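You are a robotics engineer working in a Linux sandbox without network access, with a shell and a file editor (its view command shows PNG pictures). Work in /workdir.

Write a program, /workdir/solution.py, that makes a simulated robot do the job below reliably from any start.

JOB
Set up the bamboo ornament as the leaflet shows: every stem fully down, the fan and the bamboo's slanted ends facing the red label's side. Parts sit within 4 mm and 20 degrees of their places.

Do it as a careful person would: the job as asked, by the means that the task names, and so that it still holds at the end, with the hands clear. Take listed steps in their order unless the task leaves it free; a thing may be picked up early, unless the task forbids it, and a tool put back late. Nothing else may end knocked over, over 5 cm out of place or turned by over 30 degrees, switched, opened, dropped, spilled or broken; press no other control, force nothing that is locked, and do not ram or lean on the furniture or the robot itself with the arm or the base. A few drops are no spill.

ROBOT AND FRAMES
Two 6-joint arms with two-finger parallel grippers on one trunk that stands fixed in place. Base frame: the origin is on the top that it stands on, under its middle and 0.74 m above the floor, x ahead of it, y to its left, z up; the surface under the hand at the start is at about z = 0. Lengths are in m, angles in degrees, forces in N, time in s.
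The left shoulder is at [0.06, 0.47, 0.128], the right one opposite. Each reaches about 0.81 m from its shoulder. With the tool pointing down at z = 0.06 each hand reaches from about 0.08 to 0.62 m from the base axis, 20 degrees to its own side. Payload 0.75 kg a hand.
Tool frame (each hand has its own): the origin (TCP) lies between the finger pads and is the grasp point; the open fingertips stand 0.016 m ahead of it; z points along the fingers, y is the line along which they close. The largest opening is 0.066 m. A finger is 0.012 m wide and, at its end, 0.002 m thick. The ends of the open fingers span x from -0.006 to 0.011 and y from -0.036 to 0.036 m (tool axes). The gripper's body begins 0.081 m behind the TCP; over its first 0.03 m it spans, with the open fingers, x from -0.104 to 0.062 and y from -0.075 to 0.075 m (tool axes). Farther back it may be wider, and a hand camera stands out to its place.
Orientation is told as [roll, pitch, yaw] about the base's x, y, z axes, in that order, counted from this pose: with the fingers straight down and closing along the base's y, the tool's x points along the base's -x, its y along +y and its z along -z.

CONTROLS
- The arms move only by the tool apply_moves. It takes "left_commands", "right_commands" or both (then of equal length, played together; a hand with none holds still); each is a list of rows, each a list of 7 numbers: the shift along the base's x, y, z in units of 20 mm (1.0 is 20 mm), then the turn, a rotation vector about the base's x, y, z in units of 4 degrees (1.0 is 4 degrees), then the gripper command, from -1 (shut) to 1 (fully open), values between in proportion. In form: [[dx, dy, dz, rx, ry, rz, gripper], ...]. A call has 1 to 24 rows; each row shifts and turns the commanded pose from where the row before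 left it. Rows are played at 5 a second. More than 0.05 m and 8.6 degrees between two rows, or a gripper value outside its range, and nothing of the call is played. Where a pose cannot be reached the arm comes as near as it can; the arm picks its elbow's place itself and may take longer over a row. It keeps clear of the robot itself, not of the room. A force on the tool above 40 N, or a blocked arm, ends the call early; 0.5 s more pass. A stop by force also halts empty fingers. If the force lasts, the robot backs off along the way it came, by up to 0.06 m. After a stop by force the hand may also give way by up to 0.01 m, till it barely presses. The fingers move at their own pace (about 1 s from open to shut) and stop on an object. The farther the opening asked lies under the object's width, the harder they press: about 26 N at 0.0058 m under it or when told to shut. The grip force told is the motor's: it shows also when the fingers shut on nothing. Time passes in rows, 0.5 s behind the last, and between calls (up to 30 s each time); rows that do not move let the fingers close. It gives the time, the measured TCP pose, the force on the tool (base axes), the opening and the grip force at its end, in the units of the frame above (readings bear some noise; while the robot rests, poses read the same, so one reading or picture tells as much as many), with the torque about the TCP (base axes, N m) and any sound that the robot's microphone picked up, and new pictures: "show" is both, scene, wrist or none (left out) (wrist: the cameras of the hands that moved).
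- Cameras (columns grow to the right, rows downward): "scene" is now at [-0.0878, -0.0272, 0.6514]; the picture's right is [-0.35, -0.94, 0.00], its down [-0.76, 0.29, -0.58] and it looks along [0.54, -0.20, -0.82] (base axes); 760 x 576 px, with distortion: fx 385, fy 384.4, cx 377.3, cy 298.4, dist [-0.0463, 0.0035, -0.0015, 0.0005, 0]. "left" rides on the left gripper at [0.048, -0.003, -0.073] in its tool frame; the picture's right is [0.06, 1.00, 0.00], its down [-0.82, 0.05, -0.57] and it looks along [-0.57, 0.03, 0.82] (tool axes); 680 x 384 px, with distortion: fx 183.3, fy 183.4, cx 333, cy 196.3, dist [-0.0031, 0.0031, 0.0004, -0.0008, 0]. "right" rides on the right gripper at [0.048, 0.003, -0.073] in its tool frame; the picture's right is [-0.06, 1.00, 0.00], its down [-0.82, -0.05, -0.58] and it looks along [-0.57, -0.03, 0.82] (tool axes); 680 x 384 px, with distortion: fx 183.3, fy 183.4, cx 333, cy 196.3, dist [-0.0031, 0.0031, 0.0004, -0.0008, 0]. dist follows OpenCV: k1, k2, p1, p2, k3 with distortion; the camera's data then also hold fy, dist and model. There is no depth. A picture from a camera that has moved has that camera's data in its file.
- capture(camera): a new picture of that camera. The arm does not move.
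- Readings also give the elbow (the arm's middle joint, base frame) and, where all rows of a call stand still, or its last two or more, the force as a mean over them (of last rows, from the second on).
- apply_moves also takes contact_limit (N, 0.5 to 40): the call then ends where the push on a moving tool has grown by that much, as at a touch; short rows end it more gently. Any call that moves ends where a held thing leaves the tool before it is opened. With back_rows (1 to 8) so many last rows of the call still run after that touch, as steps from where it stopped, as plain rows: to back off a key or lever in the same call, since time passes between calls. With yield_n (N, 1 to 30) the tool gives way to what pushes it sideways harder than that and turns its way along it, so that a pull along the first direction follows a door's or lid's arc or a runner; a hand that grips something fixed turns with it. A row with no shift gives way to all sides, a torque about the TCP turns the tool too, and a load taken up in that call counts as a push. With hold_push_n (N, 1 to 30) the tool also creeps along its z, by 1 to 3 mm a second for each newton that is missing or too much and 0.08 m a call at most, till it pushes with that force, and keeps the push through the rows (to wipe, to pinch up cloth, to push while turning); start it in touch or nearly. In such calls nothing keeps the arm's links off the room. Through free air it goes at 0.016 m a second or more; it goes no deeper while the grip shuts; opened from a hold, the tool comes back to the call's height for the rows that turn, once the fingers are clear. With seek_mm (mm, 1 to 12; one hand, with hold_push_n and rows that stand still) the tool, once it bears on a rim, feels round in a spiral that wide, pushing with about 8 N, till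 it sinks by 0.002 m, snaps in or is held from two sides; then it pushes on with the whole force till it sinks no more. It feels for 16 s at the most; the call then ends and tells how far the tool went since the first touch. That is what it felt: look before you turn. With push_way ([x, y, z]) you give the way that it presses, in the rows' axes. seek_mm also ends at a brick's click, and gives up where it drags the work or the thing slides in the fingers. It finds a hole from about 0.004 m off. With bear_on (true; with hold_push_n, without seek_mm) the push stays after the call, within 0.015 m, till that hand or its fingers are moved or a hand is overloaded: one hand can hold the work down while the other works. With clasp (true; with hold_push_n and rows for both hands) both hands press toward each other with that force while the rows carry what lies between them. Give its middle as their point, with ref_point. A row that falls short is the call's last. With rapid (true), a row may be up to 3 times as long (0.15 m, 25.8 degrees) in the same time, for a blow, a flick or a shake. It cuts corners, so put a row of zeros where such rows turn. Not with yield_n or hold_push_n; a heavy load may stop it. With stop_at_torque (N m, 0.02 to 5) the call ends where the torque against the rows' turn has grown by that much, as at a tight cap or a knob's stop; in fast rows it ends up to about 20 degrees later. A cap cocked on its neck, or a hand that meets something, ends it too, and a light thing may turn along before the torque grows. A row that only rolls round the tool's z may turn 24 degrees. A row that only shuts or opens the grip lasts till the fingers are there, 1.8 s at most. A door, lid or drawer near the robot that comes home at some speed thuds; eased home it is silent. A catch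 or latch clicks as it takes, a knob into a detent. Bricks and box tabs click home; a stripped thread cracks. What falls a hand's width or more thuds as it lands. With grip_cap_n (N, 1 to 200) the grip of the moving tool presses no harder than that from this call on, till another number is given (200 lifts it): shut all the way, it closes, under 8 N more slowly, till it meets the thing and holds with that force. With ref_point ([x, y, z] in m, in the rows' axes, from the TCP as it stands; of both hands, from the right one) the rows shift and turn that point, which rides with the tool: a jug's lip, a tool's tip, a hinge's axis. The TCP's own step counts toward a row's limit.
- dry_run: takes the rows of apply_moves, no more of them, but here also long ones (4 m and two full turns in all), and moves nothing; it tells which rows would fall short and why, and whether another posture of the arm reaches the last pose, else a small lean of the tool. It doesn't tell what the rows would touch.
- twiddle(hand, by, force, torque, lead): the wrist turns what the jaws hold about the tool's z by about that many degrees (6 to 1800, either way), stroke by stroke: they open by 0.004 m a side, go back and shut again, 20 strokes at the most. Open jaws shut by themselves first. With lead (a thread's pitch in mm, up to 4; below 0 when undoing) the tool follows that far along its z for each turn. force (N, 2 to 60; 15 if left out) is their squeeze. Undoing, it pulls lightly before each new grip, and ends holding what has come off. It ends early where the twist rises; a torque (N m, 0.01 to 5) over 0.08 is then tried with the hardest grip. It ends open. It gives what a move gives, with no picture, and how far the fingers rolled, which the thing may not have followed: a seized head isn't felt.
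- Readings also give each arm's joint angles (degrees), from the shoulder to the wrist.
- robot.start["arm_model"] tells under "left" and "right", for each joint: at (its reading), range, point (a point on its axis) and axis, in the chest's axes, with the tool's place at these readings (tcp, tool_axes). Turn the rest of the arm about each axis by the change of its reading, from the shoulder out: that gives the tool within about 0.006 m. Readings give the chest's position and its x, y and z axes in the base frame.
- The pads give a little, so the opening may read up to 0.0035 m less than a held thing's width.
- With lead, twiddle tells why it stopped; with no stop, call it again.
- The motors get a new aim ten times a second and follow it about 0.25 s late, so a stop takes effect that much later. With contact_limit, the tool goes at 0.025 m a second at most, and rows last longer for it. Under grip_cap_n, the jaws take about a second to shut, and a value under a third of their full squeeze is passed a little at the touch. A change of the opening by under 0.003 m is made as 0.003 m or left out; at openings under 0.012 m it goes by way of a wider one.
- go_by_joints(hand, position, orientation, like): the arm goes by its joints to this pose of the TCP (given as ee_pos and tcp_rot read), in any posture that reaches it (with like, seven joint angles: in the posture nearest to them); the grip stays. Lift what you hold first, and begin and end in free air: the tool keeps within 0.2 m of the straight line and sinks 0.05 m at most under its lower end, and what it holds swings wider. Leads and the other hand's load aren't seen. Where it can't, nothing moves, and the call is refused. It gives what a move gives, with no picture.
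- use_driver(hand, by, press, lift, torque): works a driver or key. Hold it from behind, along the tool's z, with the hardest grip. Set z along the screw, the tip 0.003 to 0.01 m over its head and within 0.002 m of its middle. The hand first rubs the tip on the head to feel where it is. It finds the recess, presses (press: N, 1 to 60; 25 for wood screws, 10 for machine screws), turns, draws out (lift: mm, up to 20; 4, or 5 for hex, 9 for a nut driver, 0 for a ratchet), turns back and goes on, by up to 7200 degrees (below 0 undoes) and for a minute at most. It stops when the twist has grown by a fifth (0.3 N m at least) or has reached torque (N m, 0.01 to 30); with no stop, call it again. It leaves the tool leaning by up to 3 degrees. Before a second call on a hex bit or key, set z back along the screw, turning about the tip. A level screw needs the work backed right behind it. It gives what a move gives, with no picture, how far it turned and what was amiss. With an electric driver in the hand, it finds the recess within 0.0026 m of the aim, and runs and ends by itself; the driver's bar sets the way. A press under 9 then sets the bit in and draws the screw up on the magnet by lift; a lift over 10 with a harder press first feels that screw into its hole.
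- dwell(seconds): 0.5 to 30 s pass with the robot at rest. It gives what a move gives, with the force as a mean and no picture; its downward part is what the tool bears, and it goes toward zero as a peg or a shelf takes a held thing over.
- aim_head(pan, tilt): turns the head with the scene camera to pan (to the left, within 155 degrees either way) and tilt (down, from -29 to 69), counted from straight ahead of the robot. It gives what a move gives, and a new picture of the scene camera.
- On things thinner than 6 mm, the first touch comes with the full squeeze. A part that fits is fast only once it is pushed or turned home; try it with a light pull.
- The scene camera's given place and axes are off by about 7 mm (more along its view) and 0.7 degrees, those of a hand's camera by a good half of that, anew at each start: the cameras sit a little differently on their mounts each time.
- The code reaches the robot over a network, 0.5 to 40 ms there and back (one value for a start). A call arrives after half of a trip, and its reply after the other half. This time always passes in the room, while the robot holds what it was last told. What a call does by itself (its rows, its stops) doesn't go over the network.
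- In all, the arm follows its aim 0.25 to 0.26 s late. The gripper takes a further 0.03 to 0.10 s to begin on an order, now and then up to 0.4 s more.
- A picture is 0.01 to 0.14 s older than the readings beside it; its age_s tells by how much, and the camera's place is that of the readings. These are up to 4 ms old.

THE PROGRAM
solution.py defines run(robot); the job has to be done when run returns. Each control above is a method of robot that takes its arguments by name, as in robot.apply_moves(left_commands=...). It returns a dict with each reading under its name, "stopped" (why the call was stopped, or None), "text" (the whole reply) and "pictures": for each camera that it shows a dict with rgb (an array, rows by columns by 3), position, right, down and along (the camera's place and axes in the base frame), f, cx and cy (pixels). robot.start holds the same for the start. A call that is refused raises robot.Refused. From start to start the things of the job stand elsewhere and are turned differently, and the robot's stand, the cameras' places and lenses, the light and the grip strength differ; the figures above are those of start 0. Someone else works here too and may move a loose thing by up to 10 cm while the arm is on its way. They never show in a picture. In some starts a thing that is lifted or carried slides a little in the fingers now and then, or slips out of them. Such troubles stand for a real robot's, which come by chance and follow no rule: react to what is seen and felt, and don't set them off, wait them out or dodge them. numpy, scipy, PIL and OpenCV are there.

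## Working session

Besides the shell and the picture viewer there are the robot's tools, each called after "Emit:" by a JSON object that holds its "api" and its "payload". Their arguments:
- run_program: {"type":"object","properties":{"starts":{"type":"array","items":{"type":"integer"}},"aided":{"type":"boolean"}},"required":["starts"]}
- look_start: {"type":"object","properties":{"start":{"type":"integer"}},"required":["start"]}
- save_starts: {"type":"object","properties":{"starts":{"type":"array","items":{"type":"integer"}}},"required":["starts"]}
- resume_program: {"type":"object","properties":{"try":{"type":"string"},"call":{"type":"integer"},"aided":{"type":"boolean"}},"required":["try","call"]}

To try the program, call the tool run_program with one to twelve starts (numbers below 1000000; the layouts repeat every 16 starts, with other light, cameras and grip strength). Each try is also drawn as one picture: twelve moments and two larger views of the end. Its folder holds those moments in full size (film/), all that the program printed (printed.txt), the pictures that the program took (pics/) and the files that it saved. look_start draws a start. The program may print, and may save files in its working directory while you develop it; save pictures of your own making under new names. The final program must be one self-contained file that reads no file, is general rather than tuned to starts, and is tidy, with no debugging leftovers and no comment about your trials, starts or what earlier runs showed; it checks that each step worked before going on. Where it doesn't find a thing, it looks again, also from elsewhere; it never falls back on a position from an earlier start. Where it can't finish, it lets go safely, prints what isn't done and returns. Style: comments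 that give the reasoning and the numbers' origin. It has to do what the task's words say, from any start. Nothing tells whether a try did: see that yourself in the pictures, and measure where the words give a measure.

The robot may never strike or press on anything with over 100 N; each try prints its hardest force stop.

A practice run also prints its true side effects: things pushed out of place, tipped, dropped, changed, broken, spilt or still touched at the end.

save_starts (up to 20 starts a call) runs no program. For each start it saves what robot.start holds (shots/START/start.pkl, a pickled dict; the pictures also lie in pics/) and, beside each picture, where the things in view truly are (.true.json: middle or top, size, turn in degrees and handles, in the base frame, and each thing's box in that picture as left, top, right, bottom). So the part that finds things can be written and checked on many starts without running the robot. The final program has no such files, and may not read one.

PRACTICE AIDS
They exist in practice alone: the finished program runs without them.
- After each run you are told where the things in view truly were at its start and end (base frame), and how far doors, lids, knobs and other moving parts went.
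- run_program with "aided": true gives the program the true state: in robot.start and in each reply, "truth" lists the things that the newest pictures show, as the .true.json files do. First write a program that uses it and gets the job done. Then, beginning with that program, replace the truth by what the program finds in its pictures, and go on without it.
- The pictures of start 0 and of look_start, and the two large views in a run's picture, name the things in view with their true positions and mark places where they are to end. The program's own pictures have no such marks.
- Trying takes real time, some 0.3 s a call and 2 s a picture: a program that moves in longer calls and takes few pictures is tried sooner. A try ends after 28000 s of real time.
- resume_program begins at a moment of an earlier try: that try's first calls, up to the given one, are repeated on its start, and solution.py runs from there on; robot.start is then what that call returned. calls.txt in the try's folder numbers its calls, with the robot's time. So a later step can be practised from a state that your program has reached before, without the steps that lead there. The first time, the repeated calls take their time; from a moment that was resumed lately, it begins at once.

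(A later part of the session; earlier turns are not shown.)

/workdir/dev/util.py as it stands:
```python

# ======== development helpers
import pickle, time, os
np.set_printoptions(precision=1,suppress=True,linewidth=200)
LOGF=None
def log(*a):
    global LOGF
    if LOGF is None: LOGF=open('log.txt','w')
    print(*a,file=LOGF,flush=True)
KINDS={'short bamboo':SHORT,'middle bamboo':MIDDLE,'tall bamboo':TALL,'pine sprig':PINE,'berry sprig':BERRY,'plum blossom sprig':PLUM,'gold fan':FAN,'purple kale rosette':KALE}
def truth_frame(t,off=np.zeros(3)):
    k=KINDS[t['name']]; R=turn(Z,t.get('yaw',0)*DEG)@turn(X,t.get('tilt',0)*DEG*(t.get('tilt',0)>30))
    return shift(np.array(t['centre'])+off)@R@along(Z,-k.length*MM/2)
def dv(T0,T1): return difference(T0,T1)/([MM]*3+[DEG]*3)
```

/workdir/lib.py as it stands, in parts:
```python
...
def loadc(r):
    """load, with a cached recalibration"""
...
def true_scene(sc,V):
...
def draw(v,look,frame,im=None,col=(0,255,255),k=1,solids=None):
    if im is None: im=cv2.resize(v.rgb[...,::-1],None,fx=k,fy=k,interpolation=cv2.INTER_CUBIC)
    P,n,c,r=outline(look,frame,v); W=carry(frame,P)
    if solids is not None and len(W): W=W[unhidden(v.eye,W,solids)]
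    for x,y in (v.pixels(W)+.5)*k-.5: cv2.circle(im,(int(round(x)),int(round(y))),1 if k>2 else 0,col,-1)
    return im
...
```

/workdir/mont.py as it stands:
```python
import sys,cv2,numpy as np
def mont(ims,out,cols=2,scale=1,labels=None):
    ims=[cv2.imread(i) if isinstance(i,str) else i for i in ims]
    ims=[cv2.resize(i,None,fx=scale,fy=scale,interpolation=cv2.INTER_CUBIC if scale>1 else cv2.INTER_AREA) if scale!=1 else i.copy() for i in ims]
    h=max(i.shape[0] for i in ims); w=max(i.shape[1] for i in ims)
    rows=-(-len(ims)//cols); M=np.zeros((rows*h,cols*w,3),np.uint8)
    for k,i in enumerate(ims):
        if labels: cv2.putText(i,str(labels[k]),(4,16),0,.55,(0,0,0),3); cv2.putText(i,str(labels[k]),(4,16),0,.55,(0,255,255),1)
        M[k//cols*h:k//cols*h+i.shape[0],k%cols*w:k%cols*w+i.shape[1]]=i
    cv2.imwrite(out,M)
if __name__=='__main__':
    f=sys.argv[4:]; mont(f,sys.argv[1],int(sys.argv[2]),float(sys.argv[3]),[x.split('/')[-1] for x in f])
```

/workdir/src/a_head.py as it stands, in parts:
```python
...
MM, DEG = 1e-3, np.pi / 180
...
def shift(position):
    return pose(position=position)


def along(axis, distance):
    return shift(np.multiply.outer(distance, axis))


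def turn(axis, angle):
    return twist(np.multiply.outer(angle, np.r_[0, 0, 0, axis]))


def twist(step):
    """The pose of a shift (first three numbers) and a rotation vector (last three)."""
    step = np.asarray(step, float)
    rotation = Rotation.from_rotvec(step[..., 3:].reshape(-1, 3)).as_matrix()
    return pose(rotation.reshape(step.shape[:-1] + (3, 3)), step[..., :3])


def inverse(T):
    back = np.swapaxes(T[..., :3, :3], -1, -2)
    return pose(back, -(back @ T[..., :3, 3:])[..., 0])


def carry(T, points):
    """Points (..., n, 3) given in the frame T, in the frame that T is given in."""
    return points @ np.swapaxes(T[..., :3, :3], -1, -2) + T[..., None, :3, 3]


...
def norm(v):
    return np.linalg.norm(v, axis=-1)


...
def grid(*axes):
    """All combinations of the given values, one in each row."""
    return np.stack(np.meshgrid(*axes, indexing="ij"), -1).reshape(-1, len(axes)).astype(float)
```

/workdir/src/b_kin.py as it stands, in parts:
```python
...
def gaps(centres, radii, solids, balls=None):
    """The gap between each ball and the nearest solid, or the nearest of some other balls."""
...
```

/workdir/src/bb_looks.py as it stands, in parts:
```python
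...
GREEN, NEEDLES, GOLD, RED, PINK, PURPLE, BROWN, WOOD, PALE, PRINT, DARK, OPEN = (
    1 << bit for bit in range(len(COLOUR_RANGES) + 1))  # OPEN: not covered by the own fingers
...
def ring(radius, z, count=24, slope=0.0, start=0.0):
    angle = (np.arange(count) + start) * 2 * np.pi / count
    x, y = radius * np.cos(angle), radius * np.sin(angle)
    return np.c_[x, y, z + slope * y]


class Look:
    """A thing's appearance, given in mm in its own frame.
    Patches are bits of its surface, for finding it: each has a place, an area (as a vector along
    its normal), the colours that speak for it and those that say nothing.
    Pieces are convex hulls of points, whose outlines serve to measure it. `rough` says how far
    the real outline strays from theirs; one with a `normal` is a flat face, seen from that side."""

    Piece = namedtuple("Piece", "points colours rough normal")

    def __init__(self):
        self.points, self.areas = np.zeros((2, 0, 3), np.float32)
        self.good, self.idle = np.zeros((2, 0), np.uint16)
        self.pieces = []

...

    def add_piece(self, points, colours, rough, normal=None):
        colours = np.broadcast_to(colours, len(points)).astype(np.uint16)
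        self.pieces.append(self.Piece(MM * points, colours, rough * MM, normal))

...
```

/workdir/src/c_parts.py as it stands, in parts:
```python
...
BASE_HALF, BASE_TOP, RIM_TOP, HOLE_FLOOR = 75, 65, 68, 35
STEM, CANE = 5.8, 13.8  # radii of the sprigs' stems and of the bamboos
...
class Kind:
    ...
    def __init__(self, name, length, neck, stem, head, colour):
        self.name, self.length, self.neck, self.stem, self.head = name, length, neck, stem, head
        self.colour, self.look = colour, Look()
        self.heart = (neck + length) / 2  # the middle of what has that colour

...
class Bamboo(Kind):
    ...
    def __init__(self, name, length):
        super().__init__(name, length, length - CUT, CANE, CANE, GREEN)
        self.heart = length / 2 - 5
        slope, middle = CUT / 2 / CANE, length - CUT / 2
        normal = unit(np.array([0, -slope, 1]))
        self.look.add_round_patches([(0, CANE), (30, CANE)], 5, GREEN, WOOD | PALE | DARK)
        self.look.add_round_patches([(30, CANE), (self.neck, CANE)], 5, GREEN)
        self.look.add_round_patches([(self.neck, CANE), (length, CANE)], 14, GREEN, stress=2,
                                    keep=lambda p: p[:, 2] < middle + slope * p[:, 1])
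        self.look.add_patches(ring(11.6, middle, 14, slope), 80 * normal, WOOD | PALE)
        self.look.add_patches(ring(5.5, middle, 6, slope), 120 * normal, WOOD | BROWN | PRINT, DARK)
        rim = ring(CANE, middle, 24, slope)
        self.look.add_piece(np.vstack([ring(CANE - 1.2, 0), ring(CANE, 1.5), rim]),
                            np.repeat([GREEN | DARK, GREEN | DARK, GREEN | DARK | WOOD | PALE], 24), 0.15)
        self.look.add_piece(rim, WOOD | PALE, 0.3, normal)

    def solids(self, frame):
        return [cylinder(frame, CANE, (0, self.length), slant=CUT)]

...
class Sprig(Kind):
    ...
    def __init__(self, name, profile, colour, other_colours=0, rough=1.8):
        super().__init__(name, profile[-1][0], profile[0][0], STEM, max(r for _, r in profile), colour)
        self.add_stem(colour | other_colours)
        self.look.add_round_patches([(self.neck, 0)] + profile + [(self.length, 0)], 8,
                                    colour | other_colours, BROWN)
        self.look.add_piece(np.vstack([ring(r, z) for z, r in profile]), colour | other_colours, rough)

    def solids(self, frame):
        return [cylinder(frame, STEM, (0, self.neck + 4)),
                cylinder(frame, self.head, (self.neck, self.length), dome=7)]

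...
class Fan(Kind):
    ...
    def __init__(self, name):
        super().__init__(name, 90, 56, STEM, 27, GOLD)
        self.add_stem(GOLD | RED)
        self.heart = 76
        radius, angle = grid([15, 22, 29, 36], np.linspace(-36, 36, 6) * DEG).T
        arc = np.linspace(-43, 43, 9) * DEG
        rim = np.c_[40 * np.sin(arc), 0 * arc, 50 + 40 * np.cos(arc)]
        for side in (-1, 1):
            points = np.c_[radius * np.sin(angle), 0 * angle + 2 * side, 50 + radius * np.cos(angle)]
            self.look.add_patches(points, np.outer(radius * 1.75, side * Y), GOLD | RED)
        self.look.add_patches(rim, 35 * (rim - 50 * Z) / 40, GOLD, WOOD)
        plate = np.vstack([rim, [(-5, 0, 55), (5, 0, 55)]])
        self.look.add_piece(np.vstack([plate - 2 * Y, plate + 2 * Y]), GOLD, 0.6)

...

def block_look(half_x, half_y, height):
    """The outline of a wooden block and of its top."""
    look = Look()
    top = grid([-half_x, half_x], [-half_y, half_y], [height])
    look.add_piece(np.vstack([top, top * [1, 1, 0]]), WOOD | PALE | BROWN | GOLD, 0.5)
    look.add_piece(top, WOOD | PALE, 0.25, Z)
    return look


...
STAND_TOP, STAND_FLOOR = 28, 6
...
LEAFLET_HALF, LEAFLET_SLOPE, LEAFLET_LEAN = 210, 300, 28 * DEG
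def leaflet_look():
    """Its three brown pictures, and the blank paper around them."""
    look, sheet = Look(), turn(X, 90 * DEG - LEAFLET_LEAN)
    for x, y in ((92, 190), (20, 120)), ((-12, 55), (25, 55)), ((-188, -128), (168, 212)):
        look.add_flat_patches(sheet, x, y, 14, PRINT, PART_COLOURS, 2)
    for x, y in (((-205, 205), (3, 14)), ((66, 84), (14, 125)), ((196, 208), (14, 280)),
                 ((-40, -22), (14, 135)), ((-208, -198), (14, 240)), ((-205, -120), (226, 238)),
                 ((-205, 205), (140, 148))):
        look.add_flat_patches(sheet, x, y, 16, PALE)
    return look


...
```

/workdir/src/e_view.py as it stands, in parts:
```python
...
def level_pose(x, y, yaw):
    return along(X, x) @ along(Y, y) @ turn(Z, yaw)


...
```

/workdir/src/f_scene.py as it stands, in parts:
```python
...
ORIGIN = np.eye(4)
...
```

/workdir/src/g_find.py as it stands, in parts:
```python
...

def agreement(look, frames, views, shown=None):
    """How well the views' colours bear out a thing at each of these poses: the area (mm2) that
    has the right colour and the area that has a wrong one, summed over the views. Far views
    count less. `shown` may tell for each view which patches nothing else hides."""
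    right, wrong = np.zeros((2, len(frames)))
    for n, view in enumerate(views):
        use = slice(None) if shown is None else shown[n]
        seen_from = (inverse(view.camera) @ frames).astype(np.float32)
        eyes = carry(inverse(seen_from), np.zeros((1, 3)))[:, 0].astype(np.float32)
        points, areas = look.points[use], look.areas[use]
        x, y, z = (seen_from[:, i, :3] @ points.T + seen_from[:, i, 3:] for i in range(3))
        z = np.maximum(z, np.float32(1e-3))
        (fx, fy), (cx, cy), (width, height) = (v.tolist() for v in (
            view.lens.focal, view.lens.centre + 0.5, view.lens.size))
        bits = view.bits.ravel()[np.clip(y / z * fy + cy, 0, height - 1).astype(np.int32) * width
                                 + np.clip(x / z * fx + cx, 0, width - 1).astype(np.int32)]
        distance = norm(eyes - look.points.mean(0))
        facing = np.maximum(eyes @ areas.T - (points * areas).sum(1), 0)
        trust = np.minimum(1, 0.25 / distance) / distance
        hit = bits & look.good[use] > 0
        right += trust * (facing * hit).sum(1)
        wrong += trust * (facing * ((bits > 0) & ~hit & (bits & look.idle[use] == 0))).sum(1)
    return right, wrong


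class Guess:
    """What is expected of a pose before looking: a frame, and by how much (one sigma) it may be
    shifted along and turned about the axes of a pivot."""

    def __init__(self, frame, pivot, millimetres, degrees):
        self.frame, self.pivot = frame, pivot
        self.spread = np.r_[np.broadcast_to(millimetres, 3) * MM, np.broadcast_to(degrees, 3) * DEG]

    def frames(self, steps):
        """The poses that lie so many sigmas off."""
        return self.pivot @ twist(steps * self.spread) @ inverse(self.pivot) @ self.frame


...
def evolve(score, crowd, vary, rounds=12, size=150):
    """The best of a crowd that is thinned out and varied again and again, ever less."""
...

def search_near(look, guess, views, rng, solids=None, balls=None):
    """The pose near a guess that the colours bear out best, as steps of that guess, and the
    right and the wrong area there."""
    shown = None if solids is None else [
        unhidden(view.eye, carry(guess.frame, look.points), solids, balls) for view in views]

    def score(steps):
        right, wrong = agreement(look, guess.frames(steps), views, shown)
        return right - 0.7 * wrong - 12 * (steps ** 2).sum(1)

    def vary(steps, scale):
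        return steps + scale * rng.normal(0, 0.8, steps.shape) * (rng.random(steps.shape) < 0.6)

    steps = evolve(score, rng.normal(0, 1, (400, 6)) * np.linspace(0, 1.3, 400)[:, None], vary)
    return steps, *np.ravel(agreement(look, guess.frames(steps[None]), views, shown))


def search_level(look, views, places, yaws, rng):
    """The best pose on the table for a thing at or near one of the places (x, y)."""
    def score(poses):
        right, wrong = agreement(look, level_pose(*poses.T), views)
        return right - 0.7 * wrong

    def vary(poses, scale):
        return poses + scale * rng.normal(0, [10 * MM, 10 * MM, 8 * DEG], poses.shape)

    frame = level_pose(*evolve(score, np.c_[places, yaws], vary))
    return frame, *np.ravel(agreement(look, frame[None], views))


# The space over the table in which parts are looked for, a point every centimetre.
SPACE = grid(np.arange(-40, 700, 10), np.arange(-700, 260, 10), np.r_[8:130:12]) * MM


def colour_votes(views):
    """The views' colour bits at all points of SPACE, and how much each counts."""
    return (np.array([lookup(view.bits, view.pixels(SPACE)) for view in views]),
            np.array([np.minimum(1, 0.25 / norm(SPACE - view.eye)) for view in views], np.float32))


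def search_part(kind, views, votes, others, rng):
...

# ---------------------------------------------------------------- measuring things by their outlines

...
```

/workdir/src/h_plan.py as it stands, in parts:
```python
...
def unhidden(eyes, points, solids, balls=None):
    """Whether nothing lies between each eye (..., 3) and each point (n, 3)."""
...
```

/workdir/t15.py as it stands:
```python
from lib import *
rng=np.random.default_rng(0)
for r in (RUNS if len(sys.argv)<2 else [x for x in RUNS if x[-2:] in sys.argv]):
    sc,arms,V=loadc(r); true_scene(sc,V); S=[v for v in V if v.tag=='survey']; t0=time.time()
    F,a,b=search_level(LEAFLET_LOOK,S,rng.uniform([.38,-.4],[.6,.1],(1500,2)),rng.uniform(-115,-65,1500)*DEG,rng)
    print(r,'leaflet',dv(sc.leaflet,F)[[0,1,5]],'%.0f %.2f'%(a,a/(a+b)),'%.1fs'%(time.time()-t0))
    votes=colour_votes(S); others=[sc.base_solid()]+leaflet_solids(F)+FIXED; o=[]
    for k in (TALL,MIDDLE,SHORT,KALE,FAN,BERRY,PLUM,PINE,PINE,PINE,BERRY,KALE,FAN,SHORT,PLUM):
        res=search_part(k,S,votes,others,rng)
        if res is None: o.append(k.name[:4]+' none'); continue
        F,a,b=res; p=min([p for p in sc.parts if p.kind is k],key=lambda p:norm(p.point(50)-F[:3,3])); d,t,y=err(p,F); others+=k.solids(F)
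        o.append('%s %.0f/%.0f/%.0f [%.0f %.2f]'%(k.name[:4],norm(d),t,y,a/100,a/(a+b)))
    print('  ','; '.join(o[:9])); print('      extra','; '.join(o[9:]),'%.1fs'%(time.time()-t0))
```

```bash
cd /workdir; python - <<'E'
s=open('src/g_find.py').read()
a=s.index('def agreement'); b=s.index('class Guess')
s=s[:a]+'''def bits_at(view, frames, points):
    """The view's colour bits (poses, points) where it shows these points of a thing."""
    seen_from = (inverse(view.camera) @ frames).astype(np.float32)
    x, y, z = (seen_from[:, i, :3] @ points.T + seen_from[:, i, 3:] for i in range(3))
    z = np.maximum(z, np.float32(1e-3))
    (fx, fy), (cx, cy), (width, height) = (
        v.tolist() for v in (view.lens.focal, view.lens.centre + 0.5, view.lens.size))
    return view.bits.ravel()[np.clip(y / z * fy + cy, 0, height - 1).astype(np.int32) * width
                             + np.clip(x / z * fx + cx, 0, width - 1).astype(np.int32)]


def agreement(look, frames, views, shown=None):
    """How well the views' colours bear out a thing at each of these poses: 1 if all of its
    surface is seen in its colours, 0 if nothing is known, below 0 if they speak against it.
    Each patch is judged by the views that face it, the near ones above all. `shown` may tell
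    for each view which patches nothing else hides."""
    sizes, count = norm(look.areas), len(look.points)
    normals, points = look.areas / sizes[:, None], np.vstack([look.points, look.around])
    right, wrong = np.zeros((2, len(frames), count), np.float32)
    filled, empty = np.zeros((2, len(frames), len(look.around)), np.float32)
    for n, view in enumerate(views):
        bits = bits_at(view, frames, points)
        bits, around = bits[:, :count], bits[:, count:]
        eyes = carry(inverse(frames), view.eye[None])[:, 0].astype(np.float32)
        distance = norm(eyes - look.points.mean(0))[:, None]
        trust = np.minimum(1, 0.22 / distance) ** 2
        facing = np.maximum(eyes @ normals.T - (look.points * normals).sum(1), 0) * (trust / distance)
        if shown is not None:
            facing *= shown[n]
        hit = bits & look.good > 0
        right += facing * hit
        wrong += facing * ((bits > 0) & ~hit & (bits & look.idle == 0))
        filled += trust * (around & look.colour > 0)
        empty += trust * ((around > 0) & (around & look.colour == 0))
    score = (right - 1.2 * wrong) / (right + wrong + 0.25) @ sizes / sizes.sum()
    if len(look.around):
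        # A point beside the thing may lie before or behind it in most views, but not in all.
        score -= 0.6 * np.clip((filled - 1.5 * empty) / (filled + empty + 0.1), 0, 1).mean(1)
    return score


'''+s[b:]
a=s.index('def search_near'); b=s.index('# ---------------------------------------------------------------- measuring')
s=s[:a]+'''def search_near(look, guess, views, rng, solids=None, balls=None):
    """The pose near a guess that the colours bear out best, as steps of that guess."""
    shown = None if solids is None else [
        unhidden(view.eye, carry(guess.frame, look.points), solids, balls) for view in views]

    def score(steps):
        return agreement(look, guess.frames(steps), views, shown) - 0.004 * (steps ** 2).sum(1)

    def vary(steps, scale):
        return steps + scale * rng.normal(0, 0.8, steps.shape) * (rng.random(steps.shape) < 0.6)

    return evolve(score, rng.normal(0, 1, (400, 6)) * np.linspace(0, 1.3, 400)[:, None], vary)


def search_level(look, views, places, yaws, rng):
    """The best pose on the table for a thing at or near one of the places (x, y), and its score."""
    def score(poses):
        return agreement(look, level_pose(*poses.T), views)

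    def vary(poses, scale):
        return poses + scale * rng.normal(0, [10 * MM, 10 * MM, 8 * DEG], poses.shape)

    best = evolve(score, np.c_[places, yaws], vary)
    return level_pose(*best), score(best[None])[0]


# The space over the table in which parts are looked for, a point every centimetre.
SPACE = (grid(np.arange(-40, 680, 10), np.arange(-660, 260, 10), np.r_[8:130:12]) * MM).astype(np.float32)


def colour_votes(views):
    """The views' colour bits at all points of SPACE, and how much each counts."""
    return (np.array([bits_at(view, ORIGIN[None], SPACE)[0] for view in views]),
            np.array([np.minimum(1, 0.22 / norm(SPACE - view.eye)) ** 2 for view in views], np.float32))


def likely_places(colour, votes, others):
    """Points of SPACE, 2 cm apart, that most views show in this colour, the likeliest first."""
    bits, trust = votes
    hit = bits & colour > 0
    right, wrong = (trust * hit).sum(0), (trust * ((bits > 0) & ~hit)).sum(0)
    support = (right - 0.6 * wrong) / (right + wrong + 0.6) * (hit.sum(0) > 1)
    best = np.argsort(-support)[:4000]
    points = SPACE[best[support[best] > 0.1]]
    points, places = points[gaps(points, 0.0, others) > 5 * MM], []
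    while len(points) and len(places) < 40:
        places.append(points[0])
        points = points[norm(points - points[0]) > 18 * MM]
    return np.array(places)


def search_part(kind, views, votes, others, rng):
    """Looks for a part anywhere but in the other solids. Gives its likeliest pose and its score."""
    places = likely_places(kind.colour, votes, others)
    if not len(places):
        return None, 0
    hull = np.vstack([piece.points[::3] for piece in kind.look.pieces])
    core = along(Z, np.linspace(36, kind.length - 10, 6) * MM)[:, :3, 3]

    def score(frames):
        # It has to rest on something: the table, a hole's floor or, less likely, some other thing.
        lowest = carry(frames, hull)[..., 2].min(1) / MM
        floors = np.abs(lowest[:, None] - [STAND_FLOOR, HOLE_FLOOR]).min(1) + 99 * (frames[:, 2, 2] < 0.95)
        adrift = np.minimum(np.minimum(np.abs(lowest), floors), 12 + np.maximum(-lowest, 0))
        overlap = np.maximum(4 * MM - gaps(carry(frames, core), 0.0, others).min(1), 0) / MM
        return agreement(kind.look, frames, views) - 0.012 * adrift - 0.05 * overlap

    def vary(frames, scale):
        # About the heart or about the foot, as either may be known better than the other.
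        pivots = along(Z, rng.choice([0, kind.heart], len(frames)) * MM)
        steps = rng.normal(0, [5 * MM] * 2 + [8 * MM] + [10 * DEG] * 2 + [50 * DEG], (len(frames), 6))
        return frames @ pivots @ twist(scale * steps * (rng.random(steps.shape) < 0.5)) @ inverse(pivots)

    # It stands, or else it lies on its side, stands on its head, or leans on something.
    found = []
    for tilts, count in ((0,), 500), ((45, 80, 85, 90, 180), 1200):
        hearts = places[(rng.random(count) ** 2 * len(places)).astype(int)] + rng.normal(0, 3 * MM, (count, 3))
        frames = (shift(hearts) @ turn(Z, rng.uniform(0, 2 * np.pi, count))
                  @ turn(X, rng.choice(tilts, count) * DEG)
                  @ turn(Z, rng.uniform(0, 2 * np.pi, count)) @ along(Z, -kind.heart * MM))
        frames[::2, 2, 3] -= carry(frames[::2], hull)[..., 2].min(1) - (tilts == (0,)) * 3 * MM
        found.append(evolve(score, frames, vary, rounds=13))
    scores = score(np.array(found))
    return found[scores.argmax()], scores.max()


'''+s[b:]
open('src/g_find.py','w').write(s)
s=open('src/bb_looks.py').read()
s=s.replace('''    def __init__(self):
        self.points, self.areas = np.zeros((2, 0, 3), np.float32)
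''','''    def __init__(self, colour=0):
        self.colour = colour
        self.points, self.areas, self.around = np.zeros((3, 0, 3), np.float32)
''').replace('''    def add_piece(self''','''    def add_around(self, *points):
        self.around = np.vstack([self.around, *(MM * np.array(p) for p in points)], dtype=np.float32)

    def add_piece(self''').replace('''    Pieces are convex''','''    Points around it are such that its main colour has to end before them.
    Pieces are convex''')
open('src/bb_looks.py','w').write(s)
s=open('src/c_parts.py').read()
s=s.replace("self.colour, self.look = colour, Look()","self.colour, self.look = colour, Look(colour)")
s=s.replace("        rim = ring(CANE, middle, 24, slope)\n","        self.look.add_around(ring(CANE + 8, 45, 5), ring(8, length + 2, 6, slope), ring(8, length + 15, 6))\n        rim = ring(CANE, middle, 24, slope)\n")
s=s.replace("        self.look.add_piece(np.vstack([ring(r, z) for z, r in profile]), colour | other_colours, rough)","        self.look.add_around(ring(self.head + 7, self.heart, 8), ring(6, self.length + 8, 3),\n                             ring(12, self.neck - 10, 3))\n        self.look.add_piece(np.vstack([ring(r, z) for z, r in profile]), colour | other_colours, rough)")
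s=s.replace("        plate = np.vstack(","        self.look.add_around(rim * 1.2 - 10 * Z, grid([-12, 12], [-12, 12], [76]), ring(18, 52, 4))\n        plate = np.vstack(")
s=s.replace('''def block_look(half_x, half_y, height):
    """The outline of a wooden block and of its top."""
    look = Look()''','''def block_look(half_x, half_y, height):
    """The outline of a wooden block and of its top."""
    look = Look(WOOD)
    look.add_around(grid([-half_x - 8, half_x + 8], np.linspace(-half_y, half_y, 5), [height]),
                    grid(np.linspace(-half_x, half_x, 5), [-half_y - 8, half_y + 8], [height]))''')
s=s.replace("look, sheet = Look(), turn(X, 90 * DEG - LEAFLET_LEAN)","look, sheet = Look(), shift([-5, 0, 0]) @ turn(X, 90 * DEG - LEAFLET_LEAN)")
open('src/c_parts.py','w').write(s)
s=open('t15.py').read()
s=s.replace("F,a,b=search_level","F,a=search_level").replace("'%.0f %.2f'%(a,a/(a+b))","'%.2f'%a").replace("res is None","res[0] is None").replace("F,a,b=res","F,a=res").replace("[%.0f %.2f]'%(k.name[:4],norm(d),t,y,a/100,a/(a+b))","[%.2f]'%(k.name[:4],norm(d),t,y,a)").replace("; '.join(o[9:])","; '.join(x[:4]+x[-6:] for x in o[9:])")
open('t15.py','w').write(s)
E
python t15.py
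```

```text
008_start32 leaflet [-0.9  1.2 -1.3] 0.76 0.4s
   tall 21/39/-171 [0.19]; midd 1/8/33 [0.20]; shor 4/5/3 [0.16]; kale 3/8/0 [0.11]; gold 10/4/-18 [0.05]; berr 4/10/0 [0.15]; plum 11/18/0 [-0.01]; pine 0/11/0 [0.21]; pine 4/4/0 [0.24]
      extra pine[0.07]; berr[0.11]; kale[0.02]; gold[0.01]; shor[0.11]; plum-0.04] 8.3s
008_start33 leaflet [-0.2  0.6 -0. ] 0.69 0.3s
   tall 5/6/22 [0.17]; midd 5/4/22 [0.17]; shor 70/6/-68 [0.23]; kale 5/5/0 [0.11]; gold 658/82/-66 [0.11]; berr 4/5/0 [0.17]; plum 14/7/0 [0.07]; pine 9/12/0 [0.20]; pine 3/4/0 [0.12]
      extra pine-0.01]; berr[0.05]; kale-0.07]; gold[0.10]; shor[0.23]; plum[0.05] 6.9s
008_start34 leaflet [ 1.1  1.4 -0.7] 0.72 0.2s
   tall 1/1/21 [0.07]; midd 6/1/-6 [0.10]; shor 6/9/-177 [0.11]; kale 7/5/0 [0.05]; gold 360/67/4 [-0.04]; berr 2/2/0 [0.32]; plum 1/3/0 [0.11]; pine 5/13/0 [0.12]; pine 6/14/0 [0.13]
      extra pine[0.01]; berr[0.03]; kale-0.07]; gold-0.01]; shor[0.04]; plum-0.06] 5.2s
008_start35 leaflet [ 1.5 -2.1 -0.3] 0.73 0.3s
   tall 2/13/20 [0.18]; midd 5/4/-1 [0.24]; shor 16/36/135 [0.27]; kale 2/6/0 [0.08]; gold 660/81/-6 [0.09]; berr 5/14/0 [0.14]; plum 3/3/0 [0.04]; pine 2/11/0 [0.20]; pine 5/4/0 [0.15]
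      extra pine-0.03]; berr[0.07]; kale-0.10]; gold[0.07]; shor[0.21]; plum-0.09] 6.8s
008_start36 leaflet [ 2.2  3.1 -0.9] 0.74 0.2s
   tall 6/4/11 [0.17]; midd 6/2/9 [0.24]; shor 5/3/21 [0.19]; kale 5/16/0 [0.09]; gold 665/78/-35 [0.13]; berr 2/3/0 [0.25]; plum 3/6/0 [0.12]; pine 92/166/0 [0.16]; pine 71/165/0 [0.09]
      extra pine[0.06]; berr[0.08]; kale-0.06]; gold[0.12]; shor[0.16]; plum-0.01] 5.6s
008_start37 leaflet [3.2 1.4 0.3] 0.73 0.3s
   tall 14/8/32 [0.19]; midd 104/13/-162 [0.26]; shor 11/16/-35 [0.28]; kale 8/3/0 [0.11]; gold 327/83/-74 [-0.01]; berr 3/3/0 [0.24]; plum 5/8/0 [0.08]; pine 2/178/0 [0.27]; pine 5/2/0 [0.22]
      extra pine-0.03]; berr[0.04]; kale-0.02]; gold-0.03]; shor[0.24]; plum-0.02] 5.4s
008_start38 leaflet [-1.8  1.7  0.7] 0.65 0.3s
   tall 13/1/2 [0.15]; midd 4/4/18 [0.22]; shor 6/7/-90 [0.19]; kale 7/1/0 [0.12]; gold 2/3/1 [-0.02]; berr 2/4/0 [0.21]; plum 3/5/0 [0.05]; pine 7/8/0 [0.17]; pine 1/2/0 [0.08]
      extra pine-0.11]; berr[0.07]; kale-0.00]; gold-0.10]; shor[0.16]; plum-0.08] 7.5s
008_start39 leaflet [ 0.   0.9 -1. ] 0.80 0.2s
   tall 705/17/-135 [0.07]; midd 6/2/29 [0.12]; shor 695/171/-67 [0.10]; kale 28/91/0 [0.11]; gold 677/106/39 [-0.01]; berr 3/5/0 [0.23]; plum 4/10/0 [-0.04]; pine 9/12/0 [0.26]; pine 6/3/0 [0.10]
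      extra pine[0.07]; berr[0.02]; kale[0.01]; gold-0.00]; shor[0.08]; plum-0.15] 4.6s
009_start40 leaflet [ 1.6  2.2 -1. ] 0.73 0.4s
   tall 4/5/-13 [0.19]; midd 3/1/9 [0.28]; shor 3/8/-9 [0.28]; kale 1/20/0 [0.10]; gold 3/4/3 [0.16]; berr 29/8/0 [0.19]; plum 5/2/0 [0.02]; pine 1/8/0 [0.23]; pine 231/167/0 [-0.02]
      extra pine[0.19]; berr[0.08]; kale[0.04]; gold[0.04]; shor[0.20]; plum-0.05] 5.1s
009_start41 leaflet [-1.2 -2.4  1.6] 0.66 0.2s
   tall 7/4/10 [0.18]; midd 6/0/4 [0.21]; shor 5/16/-27 [0.29]; kale 7/8/0 [0.13]; gold 16/12/-18 [0.05]; berr 2/2/0 [0.28]; plum 3/3/0 [0.06]; pine 72/144/0 [0.01]; pine 10/12/0 [0.15]
      extra pine[0.04]; berr[0.14]; kale-0.03]; gold-0.02]; shor[0.14]; plum-0.04] 4.8s
009_start42 leaflet [-1.  -3.4  0.2] 0.71 0.2s
   tall 5/2/-17 [0.19]; midd 2/1/3 [0.23]; shor 5/12/-5 [0.29]; kale 8/13/0 [0.14]; gold 4/3/-3 [0.21]; berr 33/15/0 [0.16]; plum 7/7/0 [0.08]; pine 3/5/0 [0.25]; pine 4/2/0 [0.21]
      extra pine[0.04]; berr[0.14]; kale[0.03]; gold[0.07]; shor[0.17]; plum[0.05] 5.4s
009_start43 leaflet [ 1.7 -0.3 -1.4] 0.76 0.3s
   tall 6/8/4 [0.22]; midd 4/2/16 [0.16]; shor 6/20/-83 [0.26]; kale 35/10/0 [0.11]; gold 710/18/84 [0.04]; berr 0/5/0 [0.25]; plum 3/10/0 [0.08]; pine 4/13/0 [0.23]; pine 3/5/0 [0.14]
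      extra pine[0.02]; berr[0.06]; kale[0.08]; gold[0.15]; shor[0.11]; plum-0.07] 5.0s
009_start44 leaflet [ 1.9  1.8 -0.2] 0.75 0.2s
   tall 1/2/2 [0.15]; midd 1/1/-2 [0.26]; shor 8/3/161 [0.15]; kale 7/3/0 [0.14]; gold 841/46/-36 [-0.01]; berr 2/2/0 [0.25]; plum 1/1/0 [0.13]; pine 6/1/0 [0.24]; pine 3/1/0 [0.17]
      extra pine[0.02]; berr[0.09]; kale-0.05]; gold-0.02]; shor[0.04]; plum-0.04] 4.8s
009_start45 leaflet [-2.2  0.5 -0.2] 0.70 0.2s
   tall 7/3/5 [0.21]; midd 135/11/-63 [0.20]; shor 9/14/-81 [0.30]; kale 8/2/0 [0.15]; gold 672/85/-32 [0.09]; berr 1/2/0 [0.23]; plum 2/2/0 [-0.03]; pine 8/2/0 [0.18]; pine 20/34/0 [0.10]
      extra pine[0.10]; berr[0.07]; kale[0.01]; gold[0.09]; shor[0.32]; plum-0.11] 4.6s
009_start46 leaflet [ 0.  -1.3  0.5] 0.70 0.3s
   tall 3/0/-8 [0.13]; midd 4/2/10 [0.24]; shor 10/32/-96 [0.21]; kale 3/3/0 [0.11]; gold 704/18/-86 [0.22]; berr 3/6/0 [0.35]; plum 5/11/0 [0.14]; pine 3/7/0 [0.17]; pine 74/82/0 [0.11]
      extra pine[0.04]; berr[0.24]; kale-0.07]; gold[0.20]; shor[0.11]; plum[0.01] 7.1s
009_start47 leaflet [ 0.7 -0.5 -0.5] 0.75 0.2s
   tall 3/5/-14 [0.17]; midd 6/1/-14 [0.24]; shor 6/4/6 [0.23]; kale 1/9/0 [0.16]; gold 772/53/-46 [-0.00]; berr 9/12/0 [0.13]; plum 21/5/0 [0.05]; pine 1/11/0 [0.24]; pine 5/5/0 [0.26]
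      extra pine[0.07]; berr[0.11]; kale-0.02]; gold[0.01]; shor[0.14]; plum[0.02] 4.8s
```

```bash
cd /workdir; cat >> lib.py <<'E'
def paint(v):
    im=(cv2.cvtColor(v.rgb,cv2.COLOR_RGB2GRAY)[...,None]*np.ones(3)*.3).astype(np.uint8)
    for b,c in [(PALE,(200,200,200)),(WOOD,(120,190,210)),(BROWN,(20,70,140)),(NEEDLES,(200,160,0)),(GREEN,(0,220,0)),(GOLD,(0,255,255)),(RED,(0,0,255)),(PINK,(200,130,255)),(PURPLE,(255,0,150))]: im[v.bits&b>0]=c
    im[v.bits==0]=0
    return im
E
cat > t16.py <<'E'
from lib import *
ims=[]
for r,i in [('008_start33',4),('009_start45',8),('008_start39',6),('009_start46',13)]:
    sc,arms,V=loadc(r); true_scene(sc,V); v=V[i]; im=cv2.resize(v.rgb[...,::-1],None,fx=1.4,fy=1.4)
    for p in sc.parts: draw(v,p.kind.look,p.frame,im,k=1.4)
    ims+=[im[:330],cv2.resize(paint(v),None,fx=1.4,fy=1.4,interpolation=cv2.INTER_NEAREST)[:330]]
    S=[v for v in V if v.tag=='survey']; o=[]
    for p in sc.parts:
        L=p.kind.look; a=agreement(L,p.frame[None],S)[0]; ar=L.around; L.around=ar[:0]; b=agreement(L,p.frame[None],S)[0]; L.around=ar; o.append('%s %.2f %.2f'%(p.kind.name[:4],a,b))
    print(o)
mont(ims,'v/m.png',2,1)
E
python t16.py
```

```text
['shor 0.10 0.10', 'midd 0.08 0.08', 'tall 0.09 0.09', 'pine 0.12 0.19', 'pine 0.06 0.15', 'plum -0.06 -0.01', 'berr 0.07 0.13', 'kale -0.05 0.06', 'gold 0.07 0.07']
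['shor 0.14 0.14', 'midd 0.08 0.08', 'tall 0.14 0.14', 'pine 0.04 0.07', 'pine 0.15 0.23', 'plum -0.12 -0.12', 'berr 0.16 0.18', 'kale 0.06 0.10', 'gold 0.02 0.02']
['shor 0.08 0.08', 'midd 0.06 0.06', 'tall -0.06 -0.06', 'pine 0.19 0.23', 'pine 0.09 0.18', 'plum -0.13 -0.11', 'berr 0.14 0.14', 'kale -0.18 -0.07', 'gold 0.01 0.01']
['shor 0.11 0.11', 'midd 0.20 0.21', 'tall 0.08 0.08', 'pine 0.11 0.14', 'pine 0.07 0.11', 'plum 0.01 0.01', 'berr 0.29 0.29', 'kale -0.04 0.05', 'gold 0.02 0.02']
```

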